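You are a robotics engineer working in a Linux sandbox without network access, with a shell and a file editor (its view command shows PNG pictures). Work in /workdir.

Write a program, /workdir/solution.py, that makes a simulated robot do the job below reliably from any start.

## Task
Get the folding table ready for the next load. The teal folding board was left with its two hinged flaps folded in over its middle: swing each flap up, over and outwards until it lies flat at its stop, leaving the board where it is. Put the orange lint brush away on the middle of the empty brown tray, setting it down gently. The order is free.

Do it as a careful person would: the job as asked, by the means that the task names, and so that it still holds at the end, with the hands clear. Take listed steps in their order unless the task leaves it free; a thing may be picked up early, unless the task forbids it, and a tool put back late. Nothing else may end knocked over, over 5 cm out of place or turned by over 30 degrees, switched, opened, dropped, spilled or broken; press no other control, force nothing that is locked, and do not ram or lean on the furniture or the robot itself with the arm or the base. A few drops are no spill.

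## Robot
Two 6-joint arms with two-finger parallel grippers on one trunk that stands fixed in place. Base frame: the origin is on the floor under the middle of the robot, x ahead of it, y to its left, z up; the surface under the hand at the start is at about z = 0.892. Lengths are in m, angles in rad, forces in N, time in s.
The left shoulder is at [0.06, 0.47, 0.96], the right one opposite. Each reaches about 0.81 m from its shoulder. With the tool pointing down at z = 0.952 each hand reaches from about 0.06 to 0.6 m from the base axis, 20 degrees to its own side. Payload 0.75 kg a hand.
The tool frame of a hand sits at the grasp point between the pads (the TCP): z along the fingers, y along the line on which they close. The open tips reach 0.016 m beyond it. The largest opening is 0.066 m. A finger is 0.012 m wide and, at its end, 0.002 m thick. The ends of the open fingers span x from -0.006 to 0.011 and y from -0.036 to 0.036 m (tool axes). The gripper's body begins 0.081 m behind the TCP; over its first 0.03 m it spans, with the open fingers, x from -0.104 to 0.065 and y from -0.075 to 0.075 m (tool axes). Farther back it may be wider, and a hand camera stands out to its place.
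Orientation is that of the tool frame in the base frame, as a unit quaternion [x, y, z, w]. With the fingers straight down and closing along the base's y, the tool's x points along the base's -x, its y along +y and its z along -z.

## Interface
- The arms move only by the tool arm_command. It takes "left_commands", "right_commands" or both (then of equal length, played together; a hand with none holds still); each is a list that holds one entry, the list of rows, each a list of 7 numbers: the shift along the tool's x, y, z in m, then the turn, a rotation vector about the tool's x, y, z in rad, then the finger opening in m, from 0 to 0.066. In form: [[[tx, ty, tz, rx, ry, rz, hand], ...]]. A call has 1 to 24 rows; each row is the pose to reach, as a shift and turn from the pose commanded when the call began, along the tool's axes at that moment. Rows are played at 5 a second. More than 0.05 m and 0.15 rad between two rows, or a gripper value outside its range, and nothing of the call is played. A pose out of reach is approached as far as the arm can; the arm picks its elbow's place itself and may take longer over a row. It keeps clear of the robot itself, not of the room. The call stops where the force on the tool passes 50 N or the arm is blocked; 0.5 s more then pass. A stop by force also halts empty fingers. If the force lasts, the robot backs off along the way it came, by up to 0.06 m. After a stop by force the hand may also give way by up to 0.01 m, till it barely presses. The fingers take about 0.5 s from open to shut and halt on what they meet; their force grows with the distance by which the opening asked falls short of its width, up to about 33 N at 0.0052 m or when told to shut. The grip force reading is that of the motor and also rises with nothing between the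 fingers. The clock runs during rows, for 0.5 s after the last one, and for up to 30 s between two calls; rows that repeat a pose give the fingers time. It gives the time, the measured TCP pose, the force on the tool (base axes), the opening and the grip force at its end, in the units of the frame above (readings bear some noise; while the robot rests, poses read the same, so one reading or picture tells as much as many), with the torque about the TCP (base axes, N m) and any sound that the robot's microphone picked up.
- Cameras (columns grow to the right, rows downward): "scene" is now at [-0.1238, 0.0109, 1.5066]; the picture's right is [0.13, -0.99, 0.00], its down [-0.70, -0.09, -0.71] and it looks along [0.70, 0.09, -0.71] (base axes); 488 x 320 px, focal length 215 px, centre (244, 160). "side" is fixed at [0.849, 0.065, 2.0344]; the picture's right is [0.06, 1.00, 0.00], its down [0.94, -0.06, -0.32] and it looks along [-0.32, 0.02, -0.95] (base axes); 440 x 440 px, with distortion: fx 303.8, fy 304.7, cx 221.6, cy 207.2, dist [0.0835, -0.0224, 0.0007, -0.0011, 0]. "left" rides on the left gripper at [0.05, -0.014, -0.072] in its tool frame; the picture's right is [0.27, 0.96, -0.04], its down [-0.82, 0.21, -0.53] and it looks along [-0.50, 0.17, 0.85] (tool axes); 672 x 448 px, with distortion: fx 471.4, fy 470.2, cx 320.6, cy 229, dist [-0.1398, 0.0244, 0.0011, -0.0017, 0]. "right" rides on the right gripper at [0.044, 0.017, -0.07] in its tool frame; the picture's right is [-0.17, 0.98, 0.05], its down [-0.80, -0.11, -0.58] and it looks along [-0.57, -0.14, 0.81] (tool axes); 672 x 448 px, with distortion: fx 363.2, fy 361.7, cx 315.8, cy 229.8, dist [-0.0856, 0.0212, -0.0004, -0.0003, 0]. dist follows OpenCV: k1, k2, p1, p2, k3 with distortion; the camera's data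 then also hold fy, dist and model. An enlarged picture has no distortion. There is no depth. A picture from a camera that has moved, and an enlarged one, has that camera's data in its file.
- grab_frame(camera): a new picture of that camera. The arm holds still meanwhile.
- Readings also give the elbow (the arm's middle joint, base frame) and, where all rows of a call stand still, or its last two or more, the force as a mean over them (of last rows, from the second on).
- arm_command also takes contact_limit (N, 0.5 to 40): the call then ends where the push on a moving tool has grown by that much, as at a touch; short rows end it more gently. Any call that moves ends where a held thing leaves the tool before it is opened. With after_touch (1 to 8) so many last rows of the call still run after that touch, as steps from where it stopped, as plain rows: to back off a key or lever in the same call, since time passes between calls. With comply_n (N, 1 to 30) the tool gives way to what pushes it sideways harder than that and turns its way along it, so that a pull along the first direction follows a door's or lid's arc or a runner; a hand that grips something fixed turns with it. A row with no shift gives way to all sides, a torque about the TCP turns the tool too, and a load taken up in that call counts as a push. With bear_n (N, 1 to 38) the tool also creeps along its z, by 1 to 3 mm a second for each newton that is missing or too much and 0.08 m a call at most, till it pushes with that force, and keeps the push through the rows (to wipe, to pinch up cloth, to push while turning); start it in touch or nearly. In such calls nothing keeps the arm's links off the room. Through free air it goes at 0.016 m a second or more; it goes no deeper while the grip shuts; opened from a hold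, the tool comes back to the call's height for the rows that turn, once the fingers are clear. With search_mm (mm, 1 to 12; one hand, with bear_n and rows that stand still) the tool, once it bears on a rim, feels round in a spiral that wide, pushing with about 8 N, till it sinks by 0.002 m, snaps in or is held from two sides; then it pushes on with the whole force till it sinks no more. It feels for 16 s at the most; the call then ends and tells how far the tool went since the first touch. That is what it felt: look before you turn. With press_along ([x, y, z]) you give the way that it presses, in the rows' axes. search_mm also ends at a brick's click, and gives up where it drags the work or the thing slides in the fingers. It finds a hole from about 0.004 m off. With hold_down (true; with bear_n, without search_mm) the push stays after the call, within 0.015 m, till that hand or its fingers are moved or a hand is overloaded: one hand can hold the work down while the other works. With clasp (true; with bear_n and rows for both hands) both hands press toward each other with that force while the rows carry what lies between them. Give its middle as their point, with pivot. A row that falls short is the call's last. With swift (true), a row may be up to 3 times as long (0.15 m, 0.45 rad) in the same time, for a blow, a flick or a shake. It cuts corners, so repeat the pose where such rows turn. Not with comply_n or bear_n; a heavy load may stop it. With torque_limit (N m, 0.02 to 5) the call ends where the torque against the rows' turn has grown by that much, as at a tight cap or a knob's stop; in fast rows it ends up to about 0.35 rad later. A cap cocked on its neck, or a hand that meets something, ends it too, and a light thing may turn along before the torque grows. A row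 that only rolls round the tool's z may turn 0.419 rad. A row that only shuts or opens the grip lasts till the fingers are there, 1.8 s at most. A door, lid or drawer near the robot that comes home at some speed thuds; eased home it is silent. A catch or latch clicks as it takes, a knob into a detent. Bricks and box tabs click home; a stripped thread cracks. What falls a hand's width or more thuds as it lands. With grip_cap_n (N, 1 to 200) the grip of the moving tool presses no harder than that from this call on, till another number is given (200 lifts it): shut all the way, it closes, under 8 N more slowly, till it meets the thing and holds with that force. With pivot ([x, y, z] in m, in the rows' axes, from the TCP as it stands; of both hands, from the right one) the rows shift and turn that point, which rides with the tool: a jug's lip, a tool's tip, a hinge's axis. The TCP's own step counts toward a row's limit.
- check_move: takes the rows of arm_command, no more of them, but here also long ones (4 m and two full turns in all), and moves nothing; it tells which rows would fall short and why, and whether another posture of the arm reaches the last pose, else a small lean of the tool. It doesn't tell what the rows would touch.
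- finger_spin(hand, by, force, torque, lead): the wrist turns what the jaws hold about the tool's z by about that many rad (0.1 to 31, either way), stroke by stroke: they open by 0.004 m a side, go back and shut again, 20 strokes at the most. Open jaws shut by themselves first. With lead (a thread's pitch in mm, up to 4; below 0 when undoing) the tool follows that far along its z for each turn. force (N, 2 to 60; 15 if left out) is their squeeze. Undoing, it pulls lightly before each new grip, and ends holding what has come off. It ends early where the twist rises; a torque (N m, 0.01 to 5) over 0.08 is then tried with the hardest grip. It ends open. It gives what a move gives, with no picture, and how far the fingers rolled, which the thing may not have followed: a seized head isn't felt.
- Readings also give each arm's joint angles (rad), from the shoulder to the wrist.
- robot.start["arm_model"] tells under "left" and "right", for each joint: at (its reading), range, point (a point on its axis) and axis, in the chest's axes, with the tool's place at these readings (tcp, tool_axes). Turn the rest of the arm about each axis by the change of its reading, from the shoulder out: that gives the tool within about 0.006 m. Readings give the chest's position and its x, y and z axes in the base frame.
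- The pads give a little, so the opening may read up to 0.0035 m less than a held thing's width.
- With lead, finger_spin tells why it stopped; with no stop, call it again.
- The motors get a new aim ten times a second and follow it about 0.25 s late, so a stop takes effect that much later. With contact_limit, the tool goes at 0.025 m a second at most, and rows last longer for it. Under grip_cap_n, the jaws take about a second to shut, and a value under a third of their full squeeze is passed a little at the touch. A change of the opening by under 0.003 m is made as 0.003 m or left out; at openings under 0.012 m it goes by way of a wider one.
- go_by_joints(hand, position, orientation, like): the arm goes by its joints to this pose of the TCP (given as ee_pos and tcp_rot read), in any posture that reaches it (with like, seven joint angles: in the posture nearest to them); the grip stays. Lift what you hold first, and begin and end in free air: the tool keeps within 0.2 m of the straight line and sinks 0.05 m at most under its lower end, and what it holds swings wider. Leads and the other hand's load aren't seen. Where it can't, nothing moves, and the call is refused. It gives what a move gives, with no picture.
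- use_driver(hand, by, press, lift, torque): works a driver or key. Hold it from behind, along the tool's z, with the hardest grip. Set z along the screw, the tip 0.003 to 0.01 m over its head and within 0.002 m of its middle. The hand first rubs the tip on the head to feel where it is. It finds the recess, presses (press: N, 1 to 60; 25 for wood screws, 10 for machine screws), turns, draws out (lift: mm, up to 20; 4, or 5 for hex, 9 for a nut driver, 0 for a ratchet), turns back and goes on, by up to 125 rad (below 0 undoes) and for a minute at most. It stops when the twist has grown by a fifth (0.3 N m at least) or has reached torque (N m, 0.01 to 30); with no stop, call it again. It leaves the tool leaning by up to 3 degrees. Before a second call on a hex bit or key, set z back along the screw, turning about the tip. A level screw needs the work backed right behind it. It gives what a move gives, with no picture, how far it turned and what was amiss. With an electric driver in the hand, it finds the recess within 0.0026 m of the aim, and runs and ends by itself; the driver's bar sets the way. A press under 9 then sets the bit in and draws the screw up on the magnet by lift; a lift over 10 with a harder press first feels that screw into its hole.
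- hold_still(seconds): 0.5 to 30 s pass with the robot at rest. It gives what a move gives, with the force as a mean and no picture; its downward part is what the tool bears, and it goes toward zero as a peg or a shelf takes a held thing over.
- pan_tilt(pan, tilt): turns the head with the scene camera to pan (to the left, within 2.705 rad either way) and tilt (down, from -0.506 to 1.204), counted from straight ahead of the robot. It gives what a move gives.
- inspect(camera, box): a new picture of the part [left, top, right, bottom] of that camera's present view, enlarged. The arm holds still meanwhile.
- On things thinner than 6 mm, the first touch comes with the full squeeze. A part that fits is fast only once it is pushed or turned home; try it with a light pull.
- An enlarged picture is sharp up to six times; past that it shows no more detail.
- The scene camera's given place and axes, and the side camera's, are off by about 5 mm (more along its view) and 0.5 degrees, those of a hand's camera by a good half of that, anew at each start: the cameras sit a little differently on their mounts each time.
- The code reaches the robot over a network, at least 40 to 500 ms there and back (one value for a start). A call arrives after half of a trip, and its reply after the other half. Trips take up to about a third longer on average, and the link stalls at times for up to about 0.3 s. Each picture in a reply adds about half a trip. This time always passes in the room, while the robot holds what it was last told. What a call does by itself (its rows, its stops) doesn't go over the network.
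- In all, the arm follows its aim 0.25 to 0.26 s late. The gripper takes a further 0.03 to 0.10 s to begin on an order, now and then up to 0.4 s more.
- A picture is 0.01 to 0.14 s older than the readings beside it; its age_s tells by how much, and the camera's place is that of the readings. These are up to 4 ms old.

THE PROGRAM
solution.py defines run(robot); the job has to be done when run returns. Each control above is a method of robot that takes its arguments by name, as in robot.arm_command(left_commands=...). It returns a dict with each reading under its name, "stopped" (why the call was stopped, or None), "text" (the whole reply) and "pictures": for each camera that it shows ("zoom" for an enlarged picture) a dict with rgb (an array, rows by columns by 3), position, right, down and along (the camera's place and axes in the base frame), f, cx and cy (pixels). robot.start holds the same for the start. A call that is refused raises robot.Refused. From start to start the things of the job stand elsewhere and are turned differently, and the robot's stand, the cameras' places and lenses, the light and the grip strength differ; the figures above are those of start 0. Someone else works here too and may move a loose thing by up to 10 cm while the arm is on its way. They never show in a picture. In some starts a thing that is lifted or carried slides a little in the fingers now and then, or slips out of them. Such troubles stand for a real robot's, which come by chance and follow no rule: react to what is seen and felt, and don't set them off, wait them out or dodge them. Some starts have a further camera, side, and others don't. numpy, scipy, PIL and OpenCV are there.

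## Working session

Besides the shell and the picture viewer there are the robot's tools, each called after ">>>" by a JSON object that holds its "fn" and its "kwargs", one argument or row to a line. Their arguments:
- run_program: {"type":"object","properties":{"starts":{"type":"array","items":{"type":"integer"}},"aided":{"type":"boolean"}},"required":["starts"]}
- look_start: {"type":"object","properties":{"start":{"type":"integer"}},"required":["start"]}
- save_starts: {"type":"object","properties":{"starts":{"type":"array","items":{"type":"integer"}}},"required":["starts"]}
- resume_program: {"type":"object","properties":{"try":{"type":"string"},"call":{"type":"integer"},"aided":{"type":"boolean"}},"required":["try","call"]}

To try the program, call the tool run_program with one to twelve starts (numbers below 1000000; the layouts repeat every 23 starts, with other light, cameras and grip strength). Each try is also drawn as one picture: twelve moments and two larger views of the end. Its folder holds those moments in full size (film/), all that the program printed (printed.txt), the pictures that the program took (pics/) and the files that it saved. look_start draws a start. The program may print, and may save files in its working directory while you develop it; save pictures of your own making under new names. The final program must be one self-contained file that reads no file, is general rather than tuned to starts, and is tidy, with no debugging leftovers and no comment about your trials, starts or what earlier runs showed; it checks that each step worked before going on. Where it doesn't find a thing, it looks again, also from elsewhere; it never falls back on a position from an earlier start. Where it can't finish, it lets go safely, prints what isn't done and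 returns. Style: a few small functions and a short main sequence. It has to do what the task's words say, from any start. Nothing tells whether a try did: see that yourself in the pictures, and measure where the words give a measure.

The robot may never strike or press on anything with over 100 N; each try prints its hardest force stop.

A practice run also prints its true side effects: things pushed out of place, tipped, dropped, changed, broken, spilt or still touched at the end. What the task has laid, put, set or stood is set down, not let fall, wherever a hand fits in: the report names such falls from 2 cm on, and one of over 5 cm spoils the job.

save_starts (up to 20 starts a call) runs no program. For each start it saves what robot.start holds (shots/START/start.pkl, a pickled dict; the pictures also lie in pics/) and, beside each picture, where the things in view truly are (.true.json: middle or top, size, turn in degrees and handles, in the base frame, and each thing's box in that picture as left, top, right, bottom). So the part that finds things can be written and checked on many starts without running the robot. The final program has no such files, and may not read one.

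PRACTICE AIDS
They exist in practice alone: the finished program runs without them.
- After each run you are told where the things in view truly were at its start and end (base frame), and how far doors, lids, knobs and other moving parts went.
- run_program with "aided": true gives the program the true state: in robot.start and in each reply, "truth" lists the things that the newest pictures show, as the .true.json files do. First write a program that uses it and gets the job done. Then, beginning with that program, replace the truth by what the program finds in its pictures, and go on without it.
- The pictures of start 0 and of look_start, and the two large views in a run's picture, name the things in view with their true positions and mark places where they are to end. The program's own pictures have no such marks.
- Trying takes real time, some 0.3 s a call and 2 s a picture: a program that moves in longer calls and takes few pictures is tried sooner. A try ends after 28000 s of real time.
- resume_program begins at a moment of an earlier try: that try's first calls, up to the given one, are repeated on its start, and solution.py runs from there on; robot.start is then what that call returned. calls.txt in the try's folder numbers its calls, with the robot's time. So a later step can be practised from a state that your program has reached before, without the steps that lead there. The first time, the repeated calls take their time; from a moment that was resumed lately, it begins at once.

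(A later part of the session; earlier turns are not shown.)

```bash
cd /workdir && cat build.sh && sed -n 1,450p main.py
```

```text
#!/bin/sh
cd /workdir
if [ "$1" = final ]; then cp main.py solution.py; else cat main.py dev_tail.py > solution.py; fi
python3 -c "import main" && wc -l main.py
"""Puts the lint brush on the middle of the tray and opens both flaps of the folding board.

Things are found by fitting their shapes to coloured outlines in the pictures. The board, seen by the
head and by both hands, gives the table's height and the errors of the joints and cameras. A flap is
led over between the half-open fingers and slides off the lower finger onto the table.
"""
import itertools
from dataclasses import dataclass, replace

import cv2
import numpy as np
from scipy.optimize import least_squares
from scipy.spatial import ConvexHull
from scipy.spatial.distance import cdist
from scipy.spatial.transform import Rotation

UP = np.array([0.0, 0.0, 1.0])
SIDES = {"left": 1, "right": -1}

# The arm (m, rad). Joints: waist, shoulder, elbow, forearm roll, wrist bend, tool roll.
SHOULDER, REST = np.array([0.06, 0.47, 0.96]), np.array([0.0, -0.5, 1.43, 0.0, 1.75, 0.0])
UPPER_ARM, FOREARM, HAND, CRANK = 0.3059, 0.3, 0.1998, 0.196
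JOINT_LOW, JOINT_HIGH = np.array([[-2.0, -1.7, 0.4, -2.6, 0.2, -2.9], [2.0, 1.21, 2.9, 2.6, 2.1, 2.9]])
# Likely errors: of each camera's place, then of the head camera's direction or of the arm's joint readings.
ARM_DOUBT = [0.0, 0.0, 0.0, 0.01, 0.006, 0.005, 0.035, 0.035, 0.045]
DOUBTS = {"scene": [0.005, 0.005, 0.008, 0.01, 0.01, 0.01], "left": ARM_DOUBT, "right": ARM_DOUBT}

# The gripper, in tool axes (m).
OPEN, TIP, TAPER = 0.066, 0.016, 0.23
FINGER = np.array([[x, y, TIP] for x in (-0.003, 0.0067) for y in (0.033, 0.035)]
                  + [[x, y, -0.03] for x in (-0.0175, 0.0165) for y in (0.0365, 0.0536)])
BODY = np.array([[x, y, z] for x in (-0.022, 0.022) for y in np.linspace(-0.075, 0.075, 7) for z in (-0.081, -0.11)]
                + [[x, y, z] for x, z in ((-0.104, -0.081), (-0.06, -0.081), (-0.11, -0.13), (0.065, -0.06),
                                          (0.065, -0.11), (-0.04, -0.2), (0.04, -0.2)) for y in (-0.035, 0, 0.035)])

# The board, in units of the distance between its hinges.
BOARD_LENGTH, HINGE_HEIGHT, FLAP_WIDTH, FLAP_OFFSET, PLATE = 3.04, 0.067, 0.729, 0.044, 0.02
# Flap angles (rad) count from flat and open; at BALANCED a flap's weight is over its hinge.
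FLAT, NEARLY_FLAT, BALANCED, FOLDED = np.radians([4.0, 17.0, 97.0, 160.0])

# The brush and the tray, in units of their lengths.
BRUSH_WIDTH, BRISTLES, GRIP_HEIGHT, BRUSH_HEIGHT = 0.367, 0.11, 0.205, 0.3
TRAY_WIDTH, TRAY_FLOOR, TRAY_HEIGHT = 0.65, 0.02, 0.07

# Handling (m): the way in along the fingers, the height of a carry, and how near the middle the brush must end.
HOVER, LIFT, CENTRED = 0.06, 0.035, 0.014
# How far the fingers reach past a flap's edge, and the room they leave it while leading it and while going on.
OVERLAP, PLAY, WIDE_PLAY = 0.022, 0.014, 0.026
# Where they may cross its edge, from its near outer corner: along the board and toward the hinge.
CROSSINGS = np.array([(0, 0.02), (0.022, 0), (0, 0.05), (0.055, 0)])
# They start this much nearer the hinge and slip outward as the flap rises, so that they lift it rather than shove it.
SLIP = np.array([0, 0.018])
# How far a cup may be slid, and how far its rim may stand over a flap's place: freely, and to be eased off by the flap.
NUDGE, OVERHANG, GRAZE = 0.039, 0.009, 0.019
IMPOSSIBLE = 1000.0


class Failed(Exception):
    """A step did not work out."""


# ---------------------------------------------------------------- shapes

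def heading(yaw):
    return np.array([np.cos(yaw), np.sin(yaw), 0.0])


def grid(*values):
    return np.array(list(itertools.product(*values)), float)


def rounded_box(width, bottom, top, radius):
    signs = grid(*[(-1, 1)] * 3)
    core = signs * (np.array([1, width, top - bottom]) / 2 - radius) + UP * (top + bottom) / 2
    bulge = grid(*[(0, 1)] * 3)[1:]
    bulge *= radius / np.linalg.norm(bulge, axis=1, keepdims=True)
    return (core[:, None] + signs[:, None] * bulge).reshape(-1, 3)


def board_shape(board):
    plate = grid((0, BOARD_LENGTH), (0.026, FLAP_WIDTH), (-PLATE / 2, PLATE / 2)) - FLAP_OFFSET * UP
    flaps = [(Rotation.from_rotvec([angle, 0, 0]).apply(plate) + [0, 0.5, HINGE_HEIGHT]) * [1, sign, 1]
             for sign, angle in ((1, board.left), (-1, board.right))]
    return [grid((0, BOARD_LENGTH), (-0.473, 0.473), (0.004, 0.037))] + flaps


SHAPES = {"board": board_shape,
          "brush": lambda brush: [rounded_box(BRUSH_WIDTH, BRISTLES + brush.shade, BRUSH_HEIGHT, 0.06)],
          "tray": lambda _: [rounded_box(TRAY_WIDTH, 0.0, TRAY_HEIGHT, 0.02)],
          "cup": lambda _: [np.array([(0.5 + 0.1 * z) * heading(yaw) + z * UP
                                      for yaw, z in grid(np.arange(0, 6.2, 0.2), (0, 1.4))])]}
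USUAL_SIZE = {"board": 0.165, "brush": 0.12, "tray": 0.2}
FOOTPRINT = {"board": 4.5, "brush": 0.5, "tray": 0.68}


@dataclass(frozen=True)
class Thing:
    """A thing on the table. Its place is under its middle; the board's is under its near end."""
    name: str
    place: np.ndarray
    yaw: float
    size: float
    left: float = FOLDED  # the board's flaps
    right: float = FOLDED - 0.33
    shade: float = 0.0  # how far up from its bristles the brush is too dark to look orange

    def changed(self, by):
        form = by[3:] + [self.yaw, self.size, self.left, self.right, self.shade]
        return Thing(self.name, self.place + by[:3], *form)

    def at_height(self, height, eye):
        """The thing that looks the same from the eye but stands at that height."""
        scale = (height - eye[2]) / (self.place[2] - eye[2])
        return replace(self, place=eye + scale * (self.place - eye), size=scale * self.size)

    def placed(self, points):
        return self.place + self.size * points @ np.array([heading(self.yaw), heading(self.yaw + np.pi / 2), UP])

    def parts(self):
        """Corner points of each convex part, in the base frame."""
        return [self.placed(part) for part in SHAPES[self.name](self)]

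    def apart(self, other):
        return np.linalg.norm((self.place - other.place)[:2])


def shoulder(side):
    return SHOULDER * [1, SIDES[side], 1]


def tool_poses(side, joints):
    waist, lift, elbow, *wrist = np.atleast_2d(joints).T[:6]
    upper_arm, forearm = (Rotation.from_euler("ZY", np.c_[waist, lift + bend]) for bend in (CRANK, elbow))
    turns = forearm * Rotation.from_euler("ZYZ", np.transpose(wrist))
    links = upper_arm.apply(UPPER_ARM * UP) + forearm.apply(FOREARM * UP) + turns.apply(HAND * UP)
    return shoulder(side) + links, turns


def postures(side, places, turns):
    """Joint angles for the poses; toward one that is too far, the arm stretches just past its limit."""
    x, y, z = np.atleast_2d(places - turns.apply(HAND * UP) - shoulder(side)).T
    stretch = (x * x + y * y + z * z - UPPER_ARM ** 2 - FOREARM ** 2) / (2 * UPPER_ARM * FOREARM)
    waist, bend = np.arctan2(y, x), np.maximum(np.arccos(stretch.clip(-1, 1)), JOINT_LOW[2] - CRANK - 0.03)
    lean = np.arctan2(np.hypot(x, y), z) - np.arctan2(FOREARM * np.sin(bend), UPPER_ARM + FOREARM * np.cos(bend))
    wrist = Rotation.from_euler("ZY", np.c_[waist, lean + bend]).inv() * turns
    return np.c_[waist, lean - CRANK, bend + CRANK, wrist.as_euler("ZYZ")]


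# ---------------------------------------------------------------- seeing

def white_of(picture):
    paleness = picture["rgb"].min(axis=2)
    return np.median(picture["rgb"][paleness >= np.percentile(paleness, 85)], axis=0)


class View:
    """A picture, balanced on the white of the table top, with its camera and, for a hand's, the arm's joints."""

    def __init__(self, camera, picture, white, joints):
        self.camera, self.joints, self.focal = camera, joints, picture["f"]
        self.given = np.array(picture["position"]), np.array([picture["right"], picture["down"], picture["along"]]).T
        self.place, self.axes = self.given
        self.lens = np.array([[self.focal, 0, picture["cx"] - 0.5],
                              [0, picture.get("fy", self.focal), picture["cy"] - 0.5], [0, 0, 1]])
        self.distortion = np.array(picture.get("dist", np.zeros(5)), float)
        self.image = cv2.GaussianBlur(np.float32(picture["rgb"] / white), (0, 0), 0.8)
        hue, saturation, value = cv2.split(cv2.cvtColor(self.image, cv2.COLOR_RGB2HSV))
        red, _, blue = cv2.split(self.image)
        warm = (abs(hue - 29) < 20) & (saturation > 0.2) & (value > 0.22)
        vivid = value * (1 + saturation) > 1.19
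        teal = (abs(hue - 186) < 24) & (saturation > 0.3) & (value > 0.15)
        near_teal = cv2.dilate(np.uint8(teal), np.ones((3, 3), np.uint8)) > 0
        self.masks = {"board": teal, "brush": warm & vivid, "tray": warm & ~vivid & (value < 0.85),
                      "cup": (abs(red - 0.7) < 0.18) & (abs(blue - 1.12 * red) < 0.1 * red),
                      "robot": (value < 0.3) & (value * saturation < 0.11),
                      "litter": (self.image.min(axis=2) < 0.7) & ~near_teal}

    def correct(self, error):
        """Puts the camera where it really is, given its errors as listed in DOUBTS."""
        place, axes = self.given
        if self.camera == "scene":
            self.place, turn = place + axes @ error[:3], Rotation.from_rotvec(axes @ error[3:])
        else:
            (read, real), turns = tool_poses(self.camera, [self.joints, self.joints + error[3:]])
            turn = turns[1] * turns[0].inv()
            self.place = real + turn.apply(place - read) + turns[1].apply(error[:3])
        self.axes = turn.as_matrix() @ axes
        return self

    def pixels(self, points):
        local = (points - self.place) @ self.axes @ self.lens.T
        return local[..., :2] / local[..., 2:]

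    def rays(self, pixels):
        """Image-plane coordinates of pixels, free of the lens."""
        return cv2.undistortPoints(np.float64(pixels).reshape(-1, 1, 2), self.lens, self.distortion)[:, 0]

    def on_plane(self, pixels, height):
        ways = np.c_[self.rays(pixels), np.ones(len(pixels))] @ self.axes.T
        return self.place + ways * (height - self.place[2]) / np.minimum(ways[:, 2:], -0.05)

    def frame_around(self, thing):
        pixels = self.pixels(np.vstack(thing.parts()))
        corners = np.clip([pixels.min(axis=0) - 12, pixels.max(axis=0) + 12], 0, self.image.shape[1::-1])
        return corners.astype(int).ravel().tolist()

    def litter(self, points):
        """For rows of points: 1 where the picture shows anything but bare table or the board, else 0."""
        return cv2.remap(np.float32(self.masks["litter"]), np.float32(self.pixels(points)), None, cv2.INTER_LINEAR)

    def blobs(self, name):
        mask = cv2.morphologyEx(np.uint8(self.masks[name]), cv2.MORPH_OPEN, np.ones((3, 3), np.uint8))
        contours = cv2.findContours(mask, cv2.RETR_EXTERNAL, cv2.CHAIN_APPROX_NONE)[0]
        return [contour[:, 0] for contour in contours if len(contour) >= 20]

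    def outline(self, name, blobs, most=400):
        """Rays through the blobs' edges, leaving out where something hides the thing or the picture ends."""
        if not blobs:
            raise Failed(f"the {name} is not where it was expected")
        pixels = np.vstack(blobs)
        along = np.vstack([np.roll(blob, -3, 0) - np.roll(blob, 3, 0) for blob in blobs])
        outward = along[:, ::-1] * [-1, 1] / (np.linalg.norm(along, axis=1, keepdims=True) + 1e-9)

        def sample(layer, offsets, beyond):
            at = np.float32(pixels[:, None] + outward[:, None] * np.array(offsets)[:, None])
            return cv2.remap(np.float32(layer), at, None, cv2.INTER_LINEAR, borderValue=beyond)

        free = sample(self.masks["robot"] | self.masks["brush"] | self.masks[name], [3, 4, 5], 1).max(axis=1) < 0.5
        colours = sample(self.image, np.linspace(-2, 3, 11), 0)
        contrast = np.einsum("nkc,nc->nk", colours - colours[:, -1:], colours[:, 0] - colours[:, -1])
        inside = np.clip(contrast / (contrast[:, :1] + 1e-9), 0, 1).sum(axis=1, keepdims=True)
        edge = (pixels + outward * (inside / 2 - 2.25))[free]
        if len(edge) < 15:
            raise Failed(f"the {name} is hidden")
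        return self.rays(edge[::1 + len(edge) // most])

    def misses(self, parts, rays):
        """By how many pixels each ray passes outside the parts' silhouette."""
        distances = []
        for part in parts:
            local = (part - self.place) @ self.axes
            flat = local[:, :2] / np.maximum(local[:, 2:], 0.005)
            hull = flat[cv2.convexHull(np.float32(flat), returnPoints=False)[:, 0]]
            edges = np.roll(hull, -1, 0) - hull
            normals = edges[:, ::-1] * [1, -1] / (np.linalg.norm(edges, axis=1, keepdims=True) + 1e-12)
            distances.append((rays @ normals.T - (hull * normals).sum(axis=1)).max(axis=1))
        return self.focal * np.min(distances, axis=0)


def fit(misses, spread):
    """The change, likely within spread, that best removes the misses; its cost; the share that then fits."""
    spread = np.array(spread, float)
    basis = np.diag(spread)[:, spread > 0]

    def residuals(x, tolerance):
        miss = misses(basis @ x) / tolerance
        return np.r_[np.sign(miss) * np.sqrt(0.4 * np.log1p(miss ** 2)), x]

    x = np.zeros(basis.shape[1])
    for tolerance in (20, 6, 2):
        result = least_squares(residuals, x, args=(tolerance,), max_nfev=25, ftol=1e-4)
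        x = result.x
    return basis @ x, result.cost, np.mean(abs(misses(basis @ x)) < 3)


def detect(view, name, table):
    """Rough guesses at a thing: the patches of its colour within the arms' range, the nearest to its size first."""
    size, found = USUAL_SIZE[name], []
    for blob in view.blobs(name):
        patch = np.float32(view.on_plane(blob, table + 0.02)[:, :2])
        oddness = abs(np.log(1e-6 + cv2.contourArea(cv2.convexHull(patch)) / (FOOTPRINT[name] * size ** 2)))
        if oddness < 0.95 and 0.1 < patch[:, 0].min() < 0.75 and abs(patch[:, 1]).min() < 1.1:
            middle, (length, width), degrees = cv2.minAreaRect(patch)
            yaw = (np.radians(degrees) + (length > width) * np.pi / 2) % np.pi - np.pi / 2
            place = np.array([*middle, table]) - (name == "board") * heading(yaw) * max(length, width) / 2
            found.append((oddness, Thing(name, place, yaw, size)))
    return [thing for _, thing in sorted(found, key=lambda entry: entry[0])]


def detect_cups(view, table):
    """The small clear cups in a picture, each placed by the near half of its foot."""
    for blob in view.blobs("cup"):
        patch = np.float32(view.on_plane(blob, table)[:, :2])
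        ranges = np.linalg.norm(patch - view.place[:2], axis=1)
        middle, radius = cv2.minEnclosingCircle(patch[ranges < ranges.min() + 0.023])
        if 0.019 < radius < 0.031 and cv2.contourArea(patch) > 0.0025:
            yield Thing("cup", np.array([*middle, table]), 0, 2 * radius)


def outline_near(view, thing, slack):
    """The outline of the larger patches of the thing's colour that lie mostly within the slack (m) around it."""
    slack *= view.focal / np.linalg.norm(thing.place - view.place)
    blobs = [blob for blob in view.blobs(thing.name) if np.median(view.misses(thing.parts(), view.rays(blob))) < slack]
    return view.outline(thing.name, [blob for blob in blobs if len(blob) > 0.25 * max(map(len, blobs))])


def match(view, guess, slack):
    """The thing near the guess that explains its outline in the picture best."""
    rays, spread = outline_near(view, guess, slack), [0.05, 0.05, 0, 0.3, 0.01]
    if guess.name == "board":
        guesses = [guess] + [replace(guess, left=left, right=right) for left, right in grid(*[(0, BALANCED, 2.6)] * 2)]
        spread += [0.1, 0.1, 0]
    else:
        guesses = [replace(guess, place=guess.placed(shift)) for shift in grid((0, -0.3, 0.3), [0], [0])]
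        spread += [0, 0, 0.03]
    fits = [(*fit(lambda by: view.misses(start.changed(by).parts(), rays), spread), start) for start in guesses]
    change, _, share, start = min(fits, key=lambda entry: entry[1])
    thing = start.changed(change)
    if share < 0.6 or not 0.78 < thing.size / USUAL_SIZE[thing.name] < 1.25:
        raise Failed(f"nothing in view has the shape of the {guess.name}")
    return thing


def camera_slip(views):
    """How far a hand's camera sits off its given place, judged by the open fingers in its pictures."""
    outlines = []
    for view in views:
        (place,), turns = tool_poses(view.camera, view.joints)
        fingers = [place + turns[0].apply(FINGER * [1, sign, 1]) for sign in (1, -1)]
        rays = view.outline("robot", view.blobs("robot"), most=4000)
        near_tips = cdist(rays, view.rays(view.pixels(np.array(fingers)[:, 0]))).min(axis=1) < 0.3
        outlines.append((view, turns[0], fingers, rays[near_tips & (abs(view.misses(fingers, rays)) < 50)]))
    return fit(lambda slip: np.hstack([view.misses(fingers - turn.apply(slip), rays)
                                       for view, turn, fingers, rays in outlines]), [0.003] * 3)[0]


# ---------------------------------------------------------------- planning

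def tightness(margin, ample):
    """A cost that is 0 for an ample margin, 1 for none, and prohibitive beyond."""
    return np.maximum(1 - margin / ample, 0) ** 2 + IMPOSSIBLE * (margin < 0)


def strain(side, places, turns):
    joints = postures(side, places, turns)
    return tightness(np.minimum(joints - JOINT_LOW, JOINT_HIGH - joints), 0.3).sum(axis=1)


def carried(points, places, turns):
    """Where points of the tool lie at each of the poses."""
    return np.atleast_2d(places)[:, None] + points @ turns.as_matrix().transpose(0, 2, 1)


def finger_points(openings):
    closed_by = np.reshape(np.maximum(OPEN - openings, 0), (-1, 1, 1)) * [0, 0.5, 0]
    finger = np.vstack([FINGER[:4] + share * (FINGER[4:] - FINGER[:4]) for share in np.linspace(0, 1.5, 11)]) - closed_by
    return np.concatenate([finger, finger * [1, -1, 1]], axis=1)


def clearance(points, parts):
    """For rows of points: how far the nearest one stays outside the convex parts."""
    faces = [np.unique(ConvexHull(part).equations.round(5), axis=0) for part in parts]
    return np.min([(points @ face[:, :3].T + face[:, 3]).max(axis=-1).min(axis=-1) for face in faces], axis=0)


def intrusion(thing, board):
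    """How far a thing stands out over the place that the open board takes up."""
    half = 0.5 + FLAP_WIDTH
    return -clearance(np.vstack(thing.parts()), [board.placed(grid((0, BOARD_LENGTH), (-half, half), (-1, 1)))])


def surroundings(board):
    """The room on either side of the open board, in which tall things may stand."""
    return [board.placed(grid((0.45, 4), (1.25 * sign, 3 * sign), (0, 0.6))) for sign in (1, -1)]


def crowding(places, turns, board, others):
    """How near the gripper's body comes to the board, to other parts and to what lies on the table."""
    body = carried(BODY, places, turns)
    above_table = body[..., 2].min(axis=1) - board.place[2] - 0.02
    return 2 * tightness(np.minimum(clearance(body, board.parts() + others) - 0.005, above_table), 0.02)


def plan_view(side, board, swivel):
    """A pose from which the hand's camera sees the board's near end past the fingers, swivelled about it."""
    target = board.place + 0.02 * UP
    toward = target - shoulder(side)
    yaw, dip, height = grid(np.linspace(-1.4, 1.4, 29), np.linspace(0.3, 1.3, 11), np.linspace(0.17, 0.32, 6)).T
    turns = Rotation.from_euler("ZYZ", np.c_[yaw, np.pi / 2 + dip, yaw / 2 + swivel])
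    sight = turns.apply([-0.15, 0, 1])
    distance = height / -sight[:, 2]
    places, wanted = target - distance[:, None] * sight, 0.7 * np.arctan2(toward[1], toward[0]) + swivel
    costs = strain(side, places, turns) + 4 * abs(distance) + 3 * (dip - 1) ** 2 + 3 * (yaw - wanted) ** 2
    if costs.min() >= IMPOSSIBLE:
        raise Failed(f"the {side} hand gets no view of the board")
    return places[costs.argmin()], turns[costs.argmin()]


def grasp_cost(side, place, turns, board):
    fingers = carried(finger_points(OPEN), place, turns)
    return (np.max([strain(side, place + way, turns) for way in (0, -turns.apply(HOVER * UP), LIFT * UP)], axis=0)
            + crowding(place, turns, board, surroundings(board))
            + tightness(clearance(fingers, board.parts()) + 0.002, 0.015))


def plan_drop(side, holds, brush, goal, board):
    """For each way to hold the brush: the least cost of setting it down along the goal, and its yaw then."""
    askew = np.tile(np.linspace(-1, 1, 7), 2)
    yaws = goal.yaw + np.repeat([0, np.pi], 7) + askew * (0.45 if goal.name == "tray" else 1.3)
    place = goal.place + GRIP_HEIGHT * brush.size * UP
    costs = [grasp_cost(side, place, Rotation.from_euler("Z", yaw) * holds, board) + 0.5 * off ** 2
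             for yaw, off in zip(yaws, askew)]
    return np.min(costs, axis=0), yaws[np.argmin(costs, axis=0)]


def plan_grasp(brush, goal, board):
    """The cost of taking the brush to the goal, the arm for it, and its tool's orientation relative to the brush."""
    end, cant, lean = grid((0, np.pi), np.linspace(-0.24, 0.24, 7), np.linspace(-0.9, 0.9, 19)).T
    holds, plans = Rotation.from_euler("ZXY", np.c_[end, cant, np.pi + lean]), []
    for side in SIDES:
        costs = (grasp_cost(side, brush.placed(GRIP_HEIGHT * UP), Rotation.from_euler("Z", brush.yaw) * holds, board)
                 + plan_drop(side, holds, brush, goal, board)[0] + 1.5 * lean ** 2 + 40 * cant ** 2)
        plans.append((costs.min(), side, holds[costs.argmin()]))
    return min(plans)


def fork_poses(board, flap, angle, play, crossing, aims, flip):
    """For fingers along each of the aims: how they hold a flap between them, with some play.

    Gives the poses, the openings, the shifts that draw the fingers off, and by how much the tips are within its edges.
    """
    along, outward = heading(board.yaw), SIDES[flap] * heading(board.yaw + np.pi / 2)
    radial, normal = outward * np.cos(angle) + UP * np.sin(angle), UP * np.cos(angle) - outward * np.sin(angle)
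    corner = board.place + board.size * (outward / 2 + HINGE_HEIGHT * UP + FLAP_WIDTH * radial - FLAP_OFFSET * normal)
    edges, sine = np.array([along, -radial]), (aims @ normal)[:, None]
    cosine = np.sqrt(1 + 1e-9 - sine ** 2)
    inward, closing = (aims - sine * normal) / cosine, flip * (normal - sine * aims) / cosine
    askew = np.arccos(np.clip(inward @ edges.T, 0.05, 1))
    overlap = OVERLAP + (crossing / np.cos(askew) + 0.008 * np.tan(askew)).min(axis=1, keepdims=True) / cosine
    openings = (play + PLATE * board.size + overlap * abs(sine)) / cosine
    beyond = OVERLAP * cosine + np.minimum(openings, OPEN) * abs(sine) / 2
    places = corner + crossing @ edges + beyond * inward + normal * overlap * sine / 2 - TIP * aims
    turns = Rotation.from_matrix(np.dstack([np.cross(closing, aims), closing, aims]))
    lowest = carried(finger_points(openings), places, turns)[..., 2].min(axis=1)
    places[:, 2] += np.maximum(board.place[2] - lowest, 0)
    purchase = (crossing + OVERLAP * aims @ edges.T).min(axis=1)
    return places, turns, openings[:, 0], -inward * (overlap * cosine + 0.01), purchase


def plan_swing(work, side, flap, stations, flip):
    """The least cost of leading a flap through stations (angle, play, crossing), and the fingers' aim at each."""
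    board = work.known["board"]
    others = surroundings(board) + work.obstacles()
    aims = Rotation.from_euler("ZY", grid(np.linspace(-1.5, 1.5, 31), np.linspace(0.1, 1.2, 12))).apply([1, 0, 0])
    fixed = [part for part, name in zip(board.parts(), ("middle", *SIDES)) if name != flap]
    totals, before, links = np.zeros(len(aims)), None, []
    for index, station in enumerate(stations):
        places, turns, openings, away, purchase = fork_poses(board, flap, *station, aims, flip)
        joints = postures(side, places, turns)
        if index:
```

```bash
cd /workdir && sed -n 450,900p main.py
```

```text
        if index:
            steps = totals[:, None] + 2 * cdist(before, joints, "sqeuclidean")
            totals, links = steps.min(axis=0), [steps.argmin(axis=0)] + links
        totals += tightness(OPEN - openings, 0.04) + tightness(purchase - 0.008, 0.008)
        for at in [places] if 0 < index < len(stations) - 1 else [places, places + away]:
            fingers = carried(finger_points(openings), at, turns)
            in_litter = work.overview.litter(fingers) * (fingers[..., 2] < board.place[2] + 0.025)
            totals += (strain(side, at, turns) + crowding(at, turns, replace(board, **{flap: station[0]}), others)
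                       + 4 * tightness(clearance(fingers, fixed + others) - 0.003, 0.01) + 7 * in_litter.mean(axis=1))
        if totals.min() >= IMPOSSIBLE:
            return IMPOSSIBLE, None
        before = joints
    chosen = list(itertools.accumulate(links, lambda later, link: link[later], initial=totals.argmin()))
    return totals.min(), aims[chosen[::-1]]


def choose_swing(work, flap):
    """The arm and the path that lay a flap flat or, where that is too far for one arm, stand it upright.

    The fingers keep their place on its edge, so as not to drag the board, except where it is balanced.
    """
    board, plans = work.known["board"], []
    start = getattr(board, flap)
    strokes = [(0, crossing, crossing) for crossing in CROSSINGS]
    if start > BALANCED + 0.25:
        strokes = [*itertools.product([0], CROSSINGS[:2], CROSSINGS), *zip([BALANCED - 0.06] * 2, CROSSINGS, CROSSINGS)]
    for (end, first, last), side, flip in itertools.product(strokes, SIDES, (1, -1)):
        angles = np.linspace(start, end, int((start - end) / 0.18) + 2)
        crossings = [first + min((angle - BALANCED) / 0.8, 1) * SLIP if angle > BALANCED else last for angle in angles]
        stations = [(start, WIDE_PLAY, crossings[0]), *zip(angles, itertools.repeat(PLAY), crossings)]
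        cost, aims = plan_swing(work, side, flap, stations, flip)
        plans.append((cost + 8 * (end > 0) + 20 * np.linalg.norm(last - first), side, stations, aims, flip))
    cost, side, stations, aims, flip = min(plans, key=lambda plan: plan[0])
    if cost >= IMPOSSIBLE:
        raise Failed(f"no hand gets at the {flap} flap")
    places, turns, openings, aways, _ = zip(*[fork_poses(board, flap, *station, aim[None], flip)
                                              for station, aim in zip(stations, aims)])
    return work.arms[side], np.vstack(places), Rotation.concatenate(turns), np.hstack(openings), np.vstack(aways)


def plan_nudge(work, cup, farthest):
    """The arm, the path and the orientation with which the side of the shut fingers slides a cup off a flap's place."""
    board = work.known["board"]
    sign = np.sign((cup.place - board.place) @ heading(board.yaw + np.pi / 2))
    askew, dip, height, lead = grid(np.linspace(-0.8, 0.8, 33), np.linspace(0.35, 0.85, 26), (0.03, 0.038, 0.046),
                                    np.linspace(-0.008, 0.012, 11)).T
    turns = Rotation.from_euler("ZY", np.c_[board.yaw + askew, np.pi / 2 + dip]) * Rotation.from_euler("Z", sign * np.pi / 2)
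    outward = np.cos(askew - sign * TAPER)
    length = np.minimum((intrusion(cup, board) - OVERHANG + 0.003) / outward, farthest)
    touch = cup.place + height[:, None] * UP - turns.apply([0.6 * cup.size + 0.01, 0, TIP] + np.outer(lead, [TAPER, 0, -1]))
    path = np.array([touch - turns.apply([0.015, 0, 0]), touch + length[:, None] * turns.apply([1, 0, 0])])
    costs = (sum(crowding(at, turns, board, work.obstacles()) for at in path) + 100 * (length + height - 6 * lead)
             + 4 * tightness(GRAZE - intrusion(cup, board) + length * outward, 0.014))
    costs = np.array([costs + sum(strain(side, at, turns) for at in path) for side in SIDES])
    side, best = np.unravel_index(costs.argmin(), costs.shape)
    if costs.min() >= IMPOSSIBLE or farthest < 0.003:
        raise Failed("the cup cannot be slid farther aside")
    return list(work.arms.values())[side], path[:, best], turns[best]


def bare_spot(work):
    """The emptiest place on the table that both arms reach."""
    spots = grid(np.linspace(0.34, 0.44, 6), np.linspace(-0.04, 0.04, 5), [work.table])
    around = grid(*[np.linspace(-0.065, 0.065, 9)] * 2, [0])
    stretch = cdist(spots, [shoulder(side) for side in SIDES]).max(axis=1)
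    return Thing("spot", spots[np.argmin(work.overview.litter(spots[:, None] + around).mean(axis=1) + stretch)], 0, 0)


# ---------------------------------------------------------------- the robot

class Arm:
    """One arm, moved to real poses in spite of its joints' offsets and lag."""

    def __init__(self, robot, side):
        self.robot, self.side, self.offsets = robot, side, np.zeros(6)
        self.read(robot.start)
        self.command, self.ways, self.resting = np.r_[self.joints, OPEN], np.zeros(6), False

    def read(self, reply):
        mirror = -SIDES[self.side]
        self.joints = np.delete(reply[f"{self.side}_joint angles"], 2) * [mirror, 1, 1, mirror, 1, mirror]
        self.width = reply[f"{self.side}_gripper_width"]

    def pose(self):
        places, turns = tool_poses(self.side, self.joints + self.offsets)
        return places[0], turns[0]

    def postures(self, places, turns):
        return np.clip(postures(self.side, places, turns), JOINT_LOW - 0.03, JOINT_HIGH + 0.02) - self.offsets

    def lag(self, joints):
        """How far each joint stays behind its command, by weight and friction, after turning the way it last did."""
        places, turns = tool_poses(self.side, joints)
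        lever = np.linalg.norm((places - turns.apply(HAND / 2 * UP) - shoulder(self.side))[0, :2])
        weight = np.array([0, 0.003 - 0.053 * lever, -0.006, 0, -0.002, 0])
        friction = np.array([0.003, 0.004 + 0.028 * lever, 0.0075, 0.0035, 0.004, 0.004])
        return weight + friction * self.ways

    def play(self, commands):
        """Plays rows of joint angles and an opening."""
        self.resting = False
        for rows in np.array_split(commands, (len(commands) + 23) // 24):
            places, turns = tool_poses(self.side, np.vstack([self.command, rows]))
            back = turns[0].inv()
            moves = np.c_[back.apply(places[1:] - places[0]), (back * turns[1:]).as_rotvec(), rows[:, 6].clip(0, OPEN)]
            reply = self.robot.arm_command(**{f"{self.side}_commands": [moves.tolist()]})
            self.read(reply)
            self.command = rows[-1]
            if reply["stopped"] or "out of reach" in reply["text"]:
                self.command[:6] = self.joints
                raise Failed(f"the {self.side} arm fell short ({reply['stopped'] or 'out of reach'})")

    def follow(self, goals, pace, openings=None):
        """Goes through postures at a pace (m per row), taking up a joint's friction before it turns back."""
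        commands, before = [self.command], self.joints
        openings = np.broadcast_to(self.command[6] if openings is None else openings, len(goals))
        for goal, opening in zip(goals, openings):
            self.ways = np.clip(self.ways + (goal - before) / 0.003, -1, 1)
            for joints, grip, stride in ((before, commands[-1][6], 0.03), (goal, opening, pace)):
                command = np.r_[joints + self.lag(joints), grip]
                start, end = tool_poses(self.side, [commands[-1], command])[0]
                rows = max(np.linalg.norm(end - start) / stride, abs(command - commands[-1]).sum() / 0.13,
                           abs(grip - commands[-1][6]) / stride)
                if rows > 0.2 or joints is goal:
                    commands += list(np.linspace(commands[-1], command, int(rows) + 2)[1:])
            before = goal
        self.play(np.array(commands[1:]))

    def move(self, place, turn, pace=0.02, opening=None):
        """Goes to a pose along a straight line."""
        start = self.pose()[0]
        shares = np.linspace(0, 1, int(np.linalg.norm(place - start) / 0.08) + 2)[1:, None]
        between = self.joints + self.offsets + shares * (self.postures(place, turn) - self.joints)
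        self.follow(self.postures(start + shares * (place - start), tool_poses(self.side, between)[1]), pace, opening)

    def meets_something(self, start, end, turn, steps):
        """Goes along a line in steps until the tool stays a whole step behind; tells whether it did."""
        step = (end - start) / steps
        for goal in np.linspace(start + step, end, steps):
            self.move(goal, turn, pace=np.linalg.norm(step) / 2)
            if (goal - self.pose()[0]) @ step > step @ step:
                return True
        return False

    def grip(self, opening):
        self.play(np.tile(np.r_[self.command[:6], opening], (3, 1)))

    def rest(self):
        """Backs off along the fingers, opens them, rises and goes out of the way."""
        if self.resting:
            return
        place, turn = self.pose()
        backed = self.postures(place - turn.apply(HOVER * UP), turn)[0]
        self.follow([backed, backed + [0, -0.3, 0.17, 0, 0, 0]], 0.02, [self.command[6], OPEN])
        places, turns = tool_poses(self.side, REST)
        self.read(self.robot.go_by_joints(hand=self.side, position=places[0].tolist(),
                                          orientation=turns[0].as_quat().tolist(), like=np.insert(REST, 2, 0).tolist()))
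        self.command, self.ways, self.resting = np.r_[REST, OPEN], np.zeros(6), True


class Workplace:
    """The robot with what it has seen of the table."""

    def __init__(self, robot):
        self.robot, self.known, self.overview = robot, {}, None
        self.arms = {side: Arm(robot, side) for side in SIDES}
        self.errors = {camera: np.zeros(len(doubt)) for camera, doubt in DOUBTS.items()}
        self.whites = {camera: white_of(robot.start["pictures"][camera]) for camera in DOUBTS}
        self.table = min(arm.pose()[0][2] for arm in self.arms.values()) - 0.22

    def view(self, camera, frame=None):
        reply = self.robot.inspect(camera=camera, box=frame) if frame else self.robot.grab_frame(camera=camera)
        (picture,) = reply["pictures"].values()
        if not frame and white_of(picture).min() > 0.75 * self.whites[camera].min():
            self.whites[camera] = white_of(picture)
        joints = self.arms[camera].joints if camera in SIDES else None
        return View(camera, picture, self.whites[camera], joints).correct(self.errors[camera])

    def outlooks(self, first):
        """Views to search in: of a given hand, of the head as it stands and turned elsewhere, of both hands."""
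        if first:
            yield self.view(first)
        for pan in (None, 0.55, -0.55, 0.0):
            if pan is not None:
                self.robot.pan_tilt(pan=pan, tilt=0.75)
            self.overview = self.view("scene")
            yield self.overview
        yield from map(self.view, SIDES)

    def find(self, name, hand=None):
        """Searches for a thing and measures it, in an enlarged picture if the head has seen it."""
        for view in self.outlooks(hand):
            for guess in filter(None, [self.known.get(name), *detect(view, name, self.table)]):
                try:
                    thing = match(view, guess, 0.14 if name == "board" else 0.05)
                    if view.camera == "scene":
                        thing = match(self.view("scene", view.frame_around(thing)), thing, 0.015)
                except Failed:
                    continue
                self.known[name] = thing
                return thing
        raise Failed(f"the {name} is nowhere to be seen")

    def obstacles(self):
        """A box around the brush, once it has been seen."""
        box = grid((-0.5, 0.5), (-BRUSH_WIDTH / 2, BRUSH_WIDTH / 2), (0, BRUSH_HEIGHT))
        return [self.known["brush"].placed(box)] if "brush" in self.known else []

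    def confirm(self, name, slack, hand=None):
        """Looks at a thing again as the hand gets to it."""
        expected, seen = self.known[name], self.find(name, hand)
        if seen.apart(expected) > slack or abs(seen.yaw - expected.yaw) > 0.15:
            raise Failed(f"the {name} is no longer where it was")
        return seen


# ---------------------------------------------------------------- the job

def calibrate(work):
    """Finds the table's height and the errors of cameras and joints that make all views of the board agree."""
    board = work.find("board")
    views, slips = [work.view("scene", work.overview.frame_around(board))], {"scene": np.zeros(3)}
    for side, arm in work.arms.items():
        for swivel in (-0.55, 0, 0.55):
            arm.move(*plan_view(side, board, swivel), pace=0.03)
            views.append(work.view(side))
        slips[side] = camera_slip(views[-3:])
        arm.rest()
    outlines = [outline_near(view, board, 0.08) for view in views]

    def unpack(change):
        errors = dict(zip(DOUBTS, np.split(change[8:], [6, 15])))
        return board.changed(change[:8]), {name: np.r_[by[:3] + slips[name], by[3:]] for name, by in errors.items()}

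    def misses(change):
        thing, errors = unpack(change)
        parts = thing.parts()
        return np.hstack([view.correct(errors[view.camera]).misses(parts, rays) for view, rays in zip(views, outlines)])

    change, _, share = fit(misses, np.hstack([[0.05, 0.05, 0.05, 0.05, 0.02, 0.1, 0.1, 0], *DOUBTS.values()]))
    if share < 0.7:
        raise Failed("the views of the board do not agree")
    work.known["board"], work.errors = unpack(change)
    work.table = work.known["board"].place[2]
    for side, arm in work.arms.items():
        arm.offsets = work.errors[side][3:]
    return True


def holds_brush(arm, brush):
    return abs(arm.width - BRUSH_WIDTH * brush.size) < 0.008


def take_brush(work, arm, hold):
    """Checks the brush from just above and grips it by its long sides; gives the grip's height over its foot."""
    brush = work.known["brush"]
    turn = Rotation.from_euler("Z", brush.yaw) * hold
    arm.move(brush.placed(GRIP_HEIGHT * UP) - turn.apply(HOVER * UP) + 0.08 * UP, turn, pace=0.03)
    for gap, pace, slack in ((HOVER, 0.02, 0.02), (0.042, 0.008, 0.005)):
        arm.move(brush.placed(GRIP_HEIGHT * UP) - turn.apply(gap * UP), turn, pace)
        brush = work.confirm("brush", slack, arm.side)
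        turn = Rotation.from_euler("Z", brush.yaw) * hold
    if arm.meets_something(arm.pose()[0], brush.placed(GRIP_HEIGHT * UP), turn, steps=4):
        raise Failed("the fingers did not get down beside the brush")
    arm.grip(0)
    if not holds_brush(arm, brush):
        arm.grip(OPEN)
        raise Failed("the grip missed the brush")
    return arm.pose()[0][2] - brush.place[2]


def carry_over(work, arm, hold, goal):
    """Lifts the brush and takes it to just above the goal, keeping off the board."""
    board, brush = work.known["board"], work.known["brush"]
    (cost,), (yaw,) = plan_drop(arm.side, Rotation.concatenate([hold]), brush, goal, board)
    if cost >= IMPOSSIBLE:
        raise Failed(f"the {goal.name} is out of reach")
    place, turn = arm.pose()
    place[2] = work.table + GRIP_HEIGHT * brush.size + LIFT
    arm.move(place, turn, pace=0.008)
    too_near = (place - board.place) @ heading(board.yaw) + 0.8 * brush.size
    if too_near > 0:
        arm.move(place - too_near * heading(board.yaw), turn, pace=0.01)
    place[:2], turn = goal.place[:2], Rotation.from_euler("Z", yaw) * hold
    arm.move(place, turn, pace=0.015)
    return place, turn


def set_down(arm, place, turn, height):
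    """Lowers the brush to the height at which it should bear, and on until it does; eases off and lets go."""
    place = np.r_[place[:2], height]
    arm.move(place + 0.002 * UP, turn, pace=0.003)
    arm.meets_something(place + 0.002 * UP, place - 0.014 * UP, turn, steps=4)
    arm.move(*arm.pose())
    arm.grip(OPEN)


def put_brush_away(work):
    """Tells whether the brush lies on the middle of the tray; if not, takes it there or to the other arm."""
    tray, brush = work.find("tray"), work.find("brush")
    floor = work.table + TRAY_FLOOR * tray.size * (brush.apart(tray) < tray.size / 3)
    work.known["brush"] = brush = brush.at_height(floor, work.overview.place)
    if brush.apart(tray) < CENTRED:
        return True
    for goal in (tray, bare_spot(work)):
        cost, side, hold = plan_grasp(brush, goal, work.known["board"])
        if cost < IMPOSSIBLE:
            break
    else:
        raise Failed("the brush is out of reach")
    arm = work.arms[side]
    height = take_brush(work, arm, hold)
    pose = arm.pose()
    try:
        pose = carry_over(work, arm, hold, goal)
        if goal is tray and work.find("tray").apart(tray) > 0.006:
            pose = carry_over(work, arm, hold, work.known["tray"])
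    finally:
        if holds_brush(arm, brush):
            set_down(arm, *pose, work.table + TRAY_FLOOR * tray.size + height)
    return False


def make_room(work):
    """Tells whether the flaps' places are free of cups; if not, slides the cup just far enough."""
    board = replace(work.find("board"), left=0, right=0)
    cups = list(detect_cups(work.view("scene", work.overview.frame_around(board)), work.table))
    if not cups:
        work.known.pop("cup", None)
        return True
    work.known["cup"] = cup = max(cups, key=lambda cup: intrusion(cup, board))
    if intrusion(cup, board) < OVERHANG:
        return True
    arm, (start, end), turn = plan_nudge(work, cup, NUDGE - cup.apart(work.known.setdefault("cup at first", cup)))
    arm.move(start - turn.apply(0.08 * UP) + 0.1 * UP, turn, pace=0.03, opening=0)
    arm.move(start - turn.apply(0.05 * UP), turn, pace=0.015)
    arm.move(start, turn, pace=0.006)
    arm.move(end, turn, pace=0.002)
    arm.move(start, turn, pace=0.006)
    return False


def swing(work, flap):
    """Slips the fingers over a flap's edge, leads it round its hinge and draws them off again."""
    arm, places, turns, openings, aways = choose_swing(work, flap)
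    before = places[0] + aways[0]
    above = before - turns[0].apply(HOVER * UP) + 0.02 * UP
    arm.move(above + 0.05 * UP, turns[0], pace=0.03)
    arm.move(above, turns[0])
    work.confirm("board", 0.008)
    arm.move(before, turns[0], pace=0.01, opening=openings[0])
    arm.move(places[0], turns[0], pace=0.005)
    for part in np.array_split(np.arange(1, len(places)), (len(places) + 1) // 3):
        arm.follow(arm.postures(places[part], turns[part]), 0.008, openings[part])
        if np.linalg.norm(arm.pose()[0] - places[part[-1]]) > 0.015:
            raise Failed(f"something holds the {flap} flap back")
    arm.move(places[-1] + aways[-1], turns[-1], pace=0.002)


def press(work, flap):
    """Eases a flap that has stopped just short down with a fingertip."""
    arm, places, turns, openings, _ = choose_swing(work, flap)
    arm.move(places[-1] + 0.1 * UP, turns[-1], pace=0.03, opening=openings[-1])
    arm.move(places[-1] + 0.045 * UP, turns[-1], pace=0.01)
    if arm.meets_something(places[-1] + 0.045 * UP, places[-1] + 0.003 * UP, turns[-1], steps=5):
        raise Failed(f"something lies under the {flap} flap")


def open_flaps(work):
    """Tells whether both flaps lie flat; if not, swings the uppermost one on."""
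    board = work.find("board")
    raised = sorted((angle < NEARLY_FLAT, angle, flap) for flap in SIDES if (angle := getattr(board, flap)) > FLAT)
    if not raised:
        return True
    for name in {"brush", "cup"} & set(work.known):
        if intrusion(work.known[name], board) > GRAZE:
            raise Failed(f"the {name} is in a flap's way")
    nearly_flat, _, flap = raised[0]
    (press if nearly_flat else swing)(work, flap)
    return False


def clear_hands(work):
    for arm in work.arms.values():
        arm.rest()
    return True


def complete(work, step, rounds):
    """Repeats a step, each time from clear hands, until it finds its work done or keeps meeting the same trouble."""
    troubles = []
    for _ in range(rounds):
        try:
            if clear_hands(work) and step(work):
                return True
        except (Failed, work.robot.Refused) as trouble:
            print(f"Trouble: {trouble}.")
            troubles.append(str(trouble))
            if troubles.count(str(trouble)) == 3:
                break
    return False


def run(robot):
    work = Workplace(robot)
    flaps_flat = brush_away = False
    if complete(work, calibrate, 3):
        complete(work, put_brush_away, 8)
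        complete(work, make_room, 3)
        flaps_flat = complete(work, open_flaps, 9)
        brush_away = complete(work, put_brush_away, 6)
    complete(work, clear_hands, 3)
    if not flaps_flat:
        print("Not done: the flaps of the folding board do not both lie flat.")
    if not brush_away:
        print("Not done: the lint brush is not on the middle of the tray.")
```

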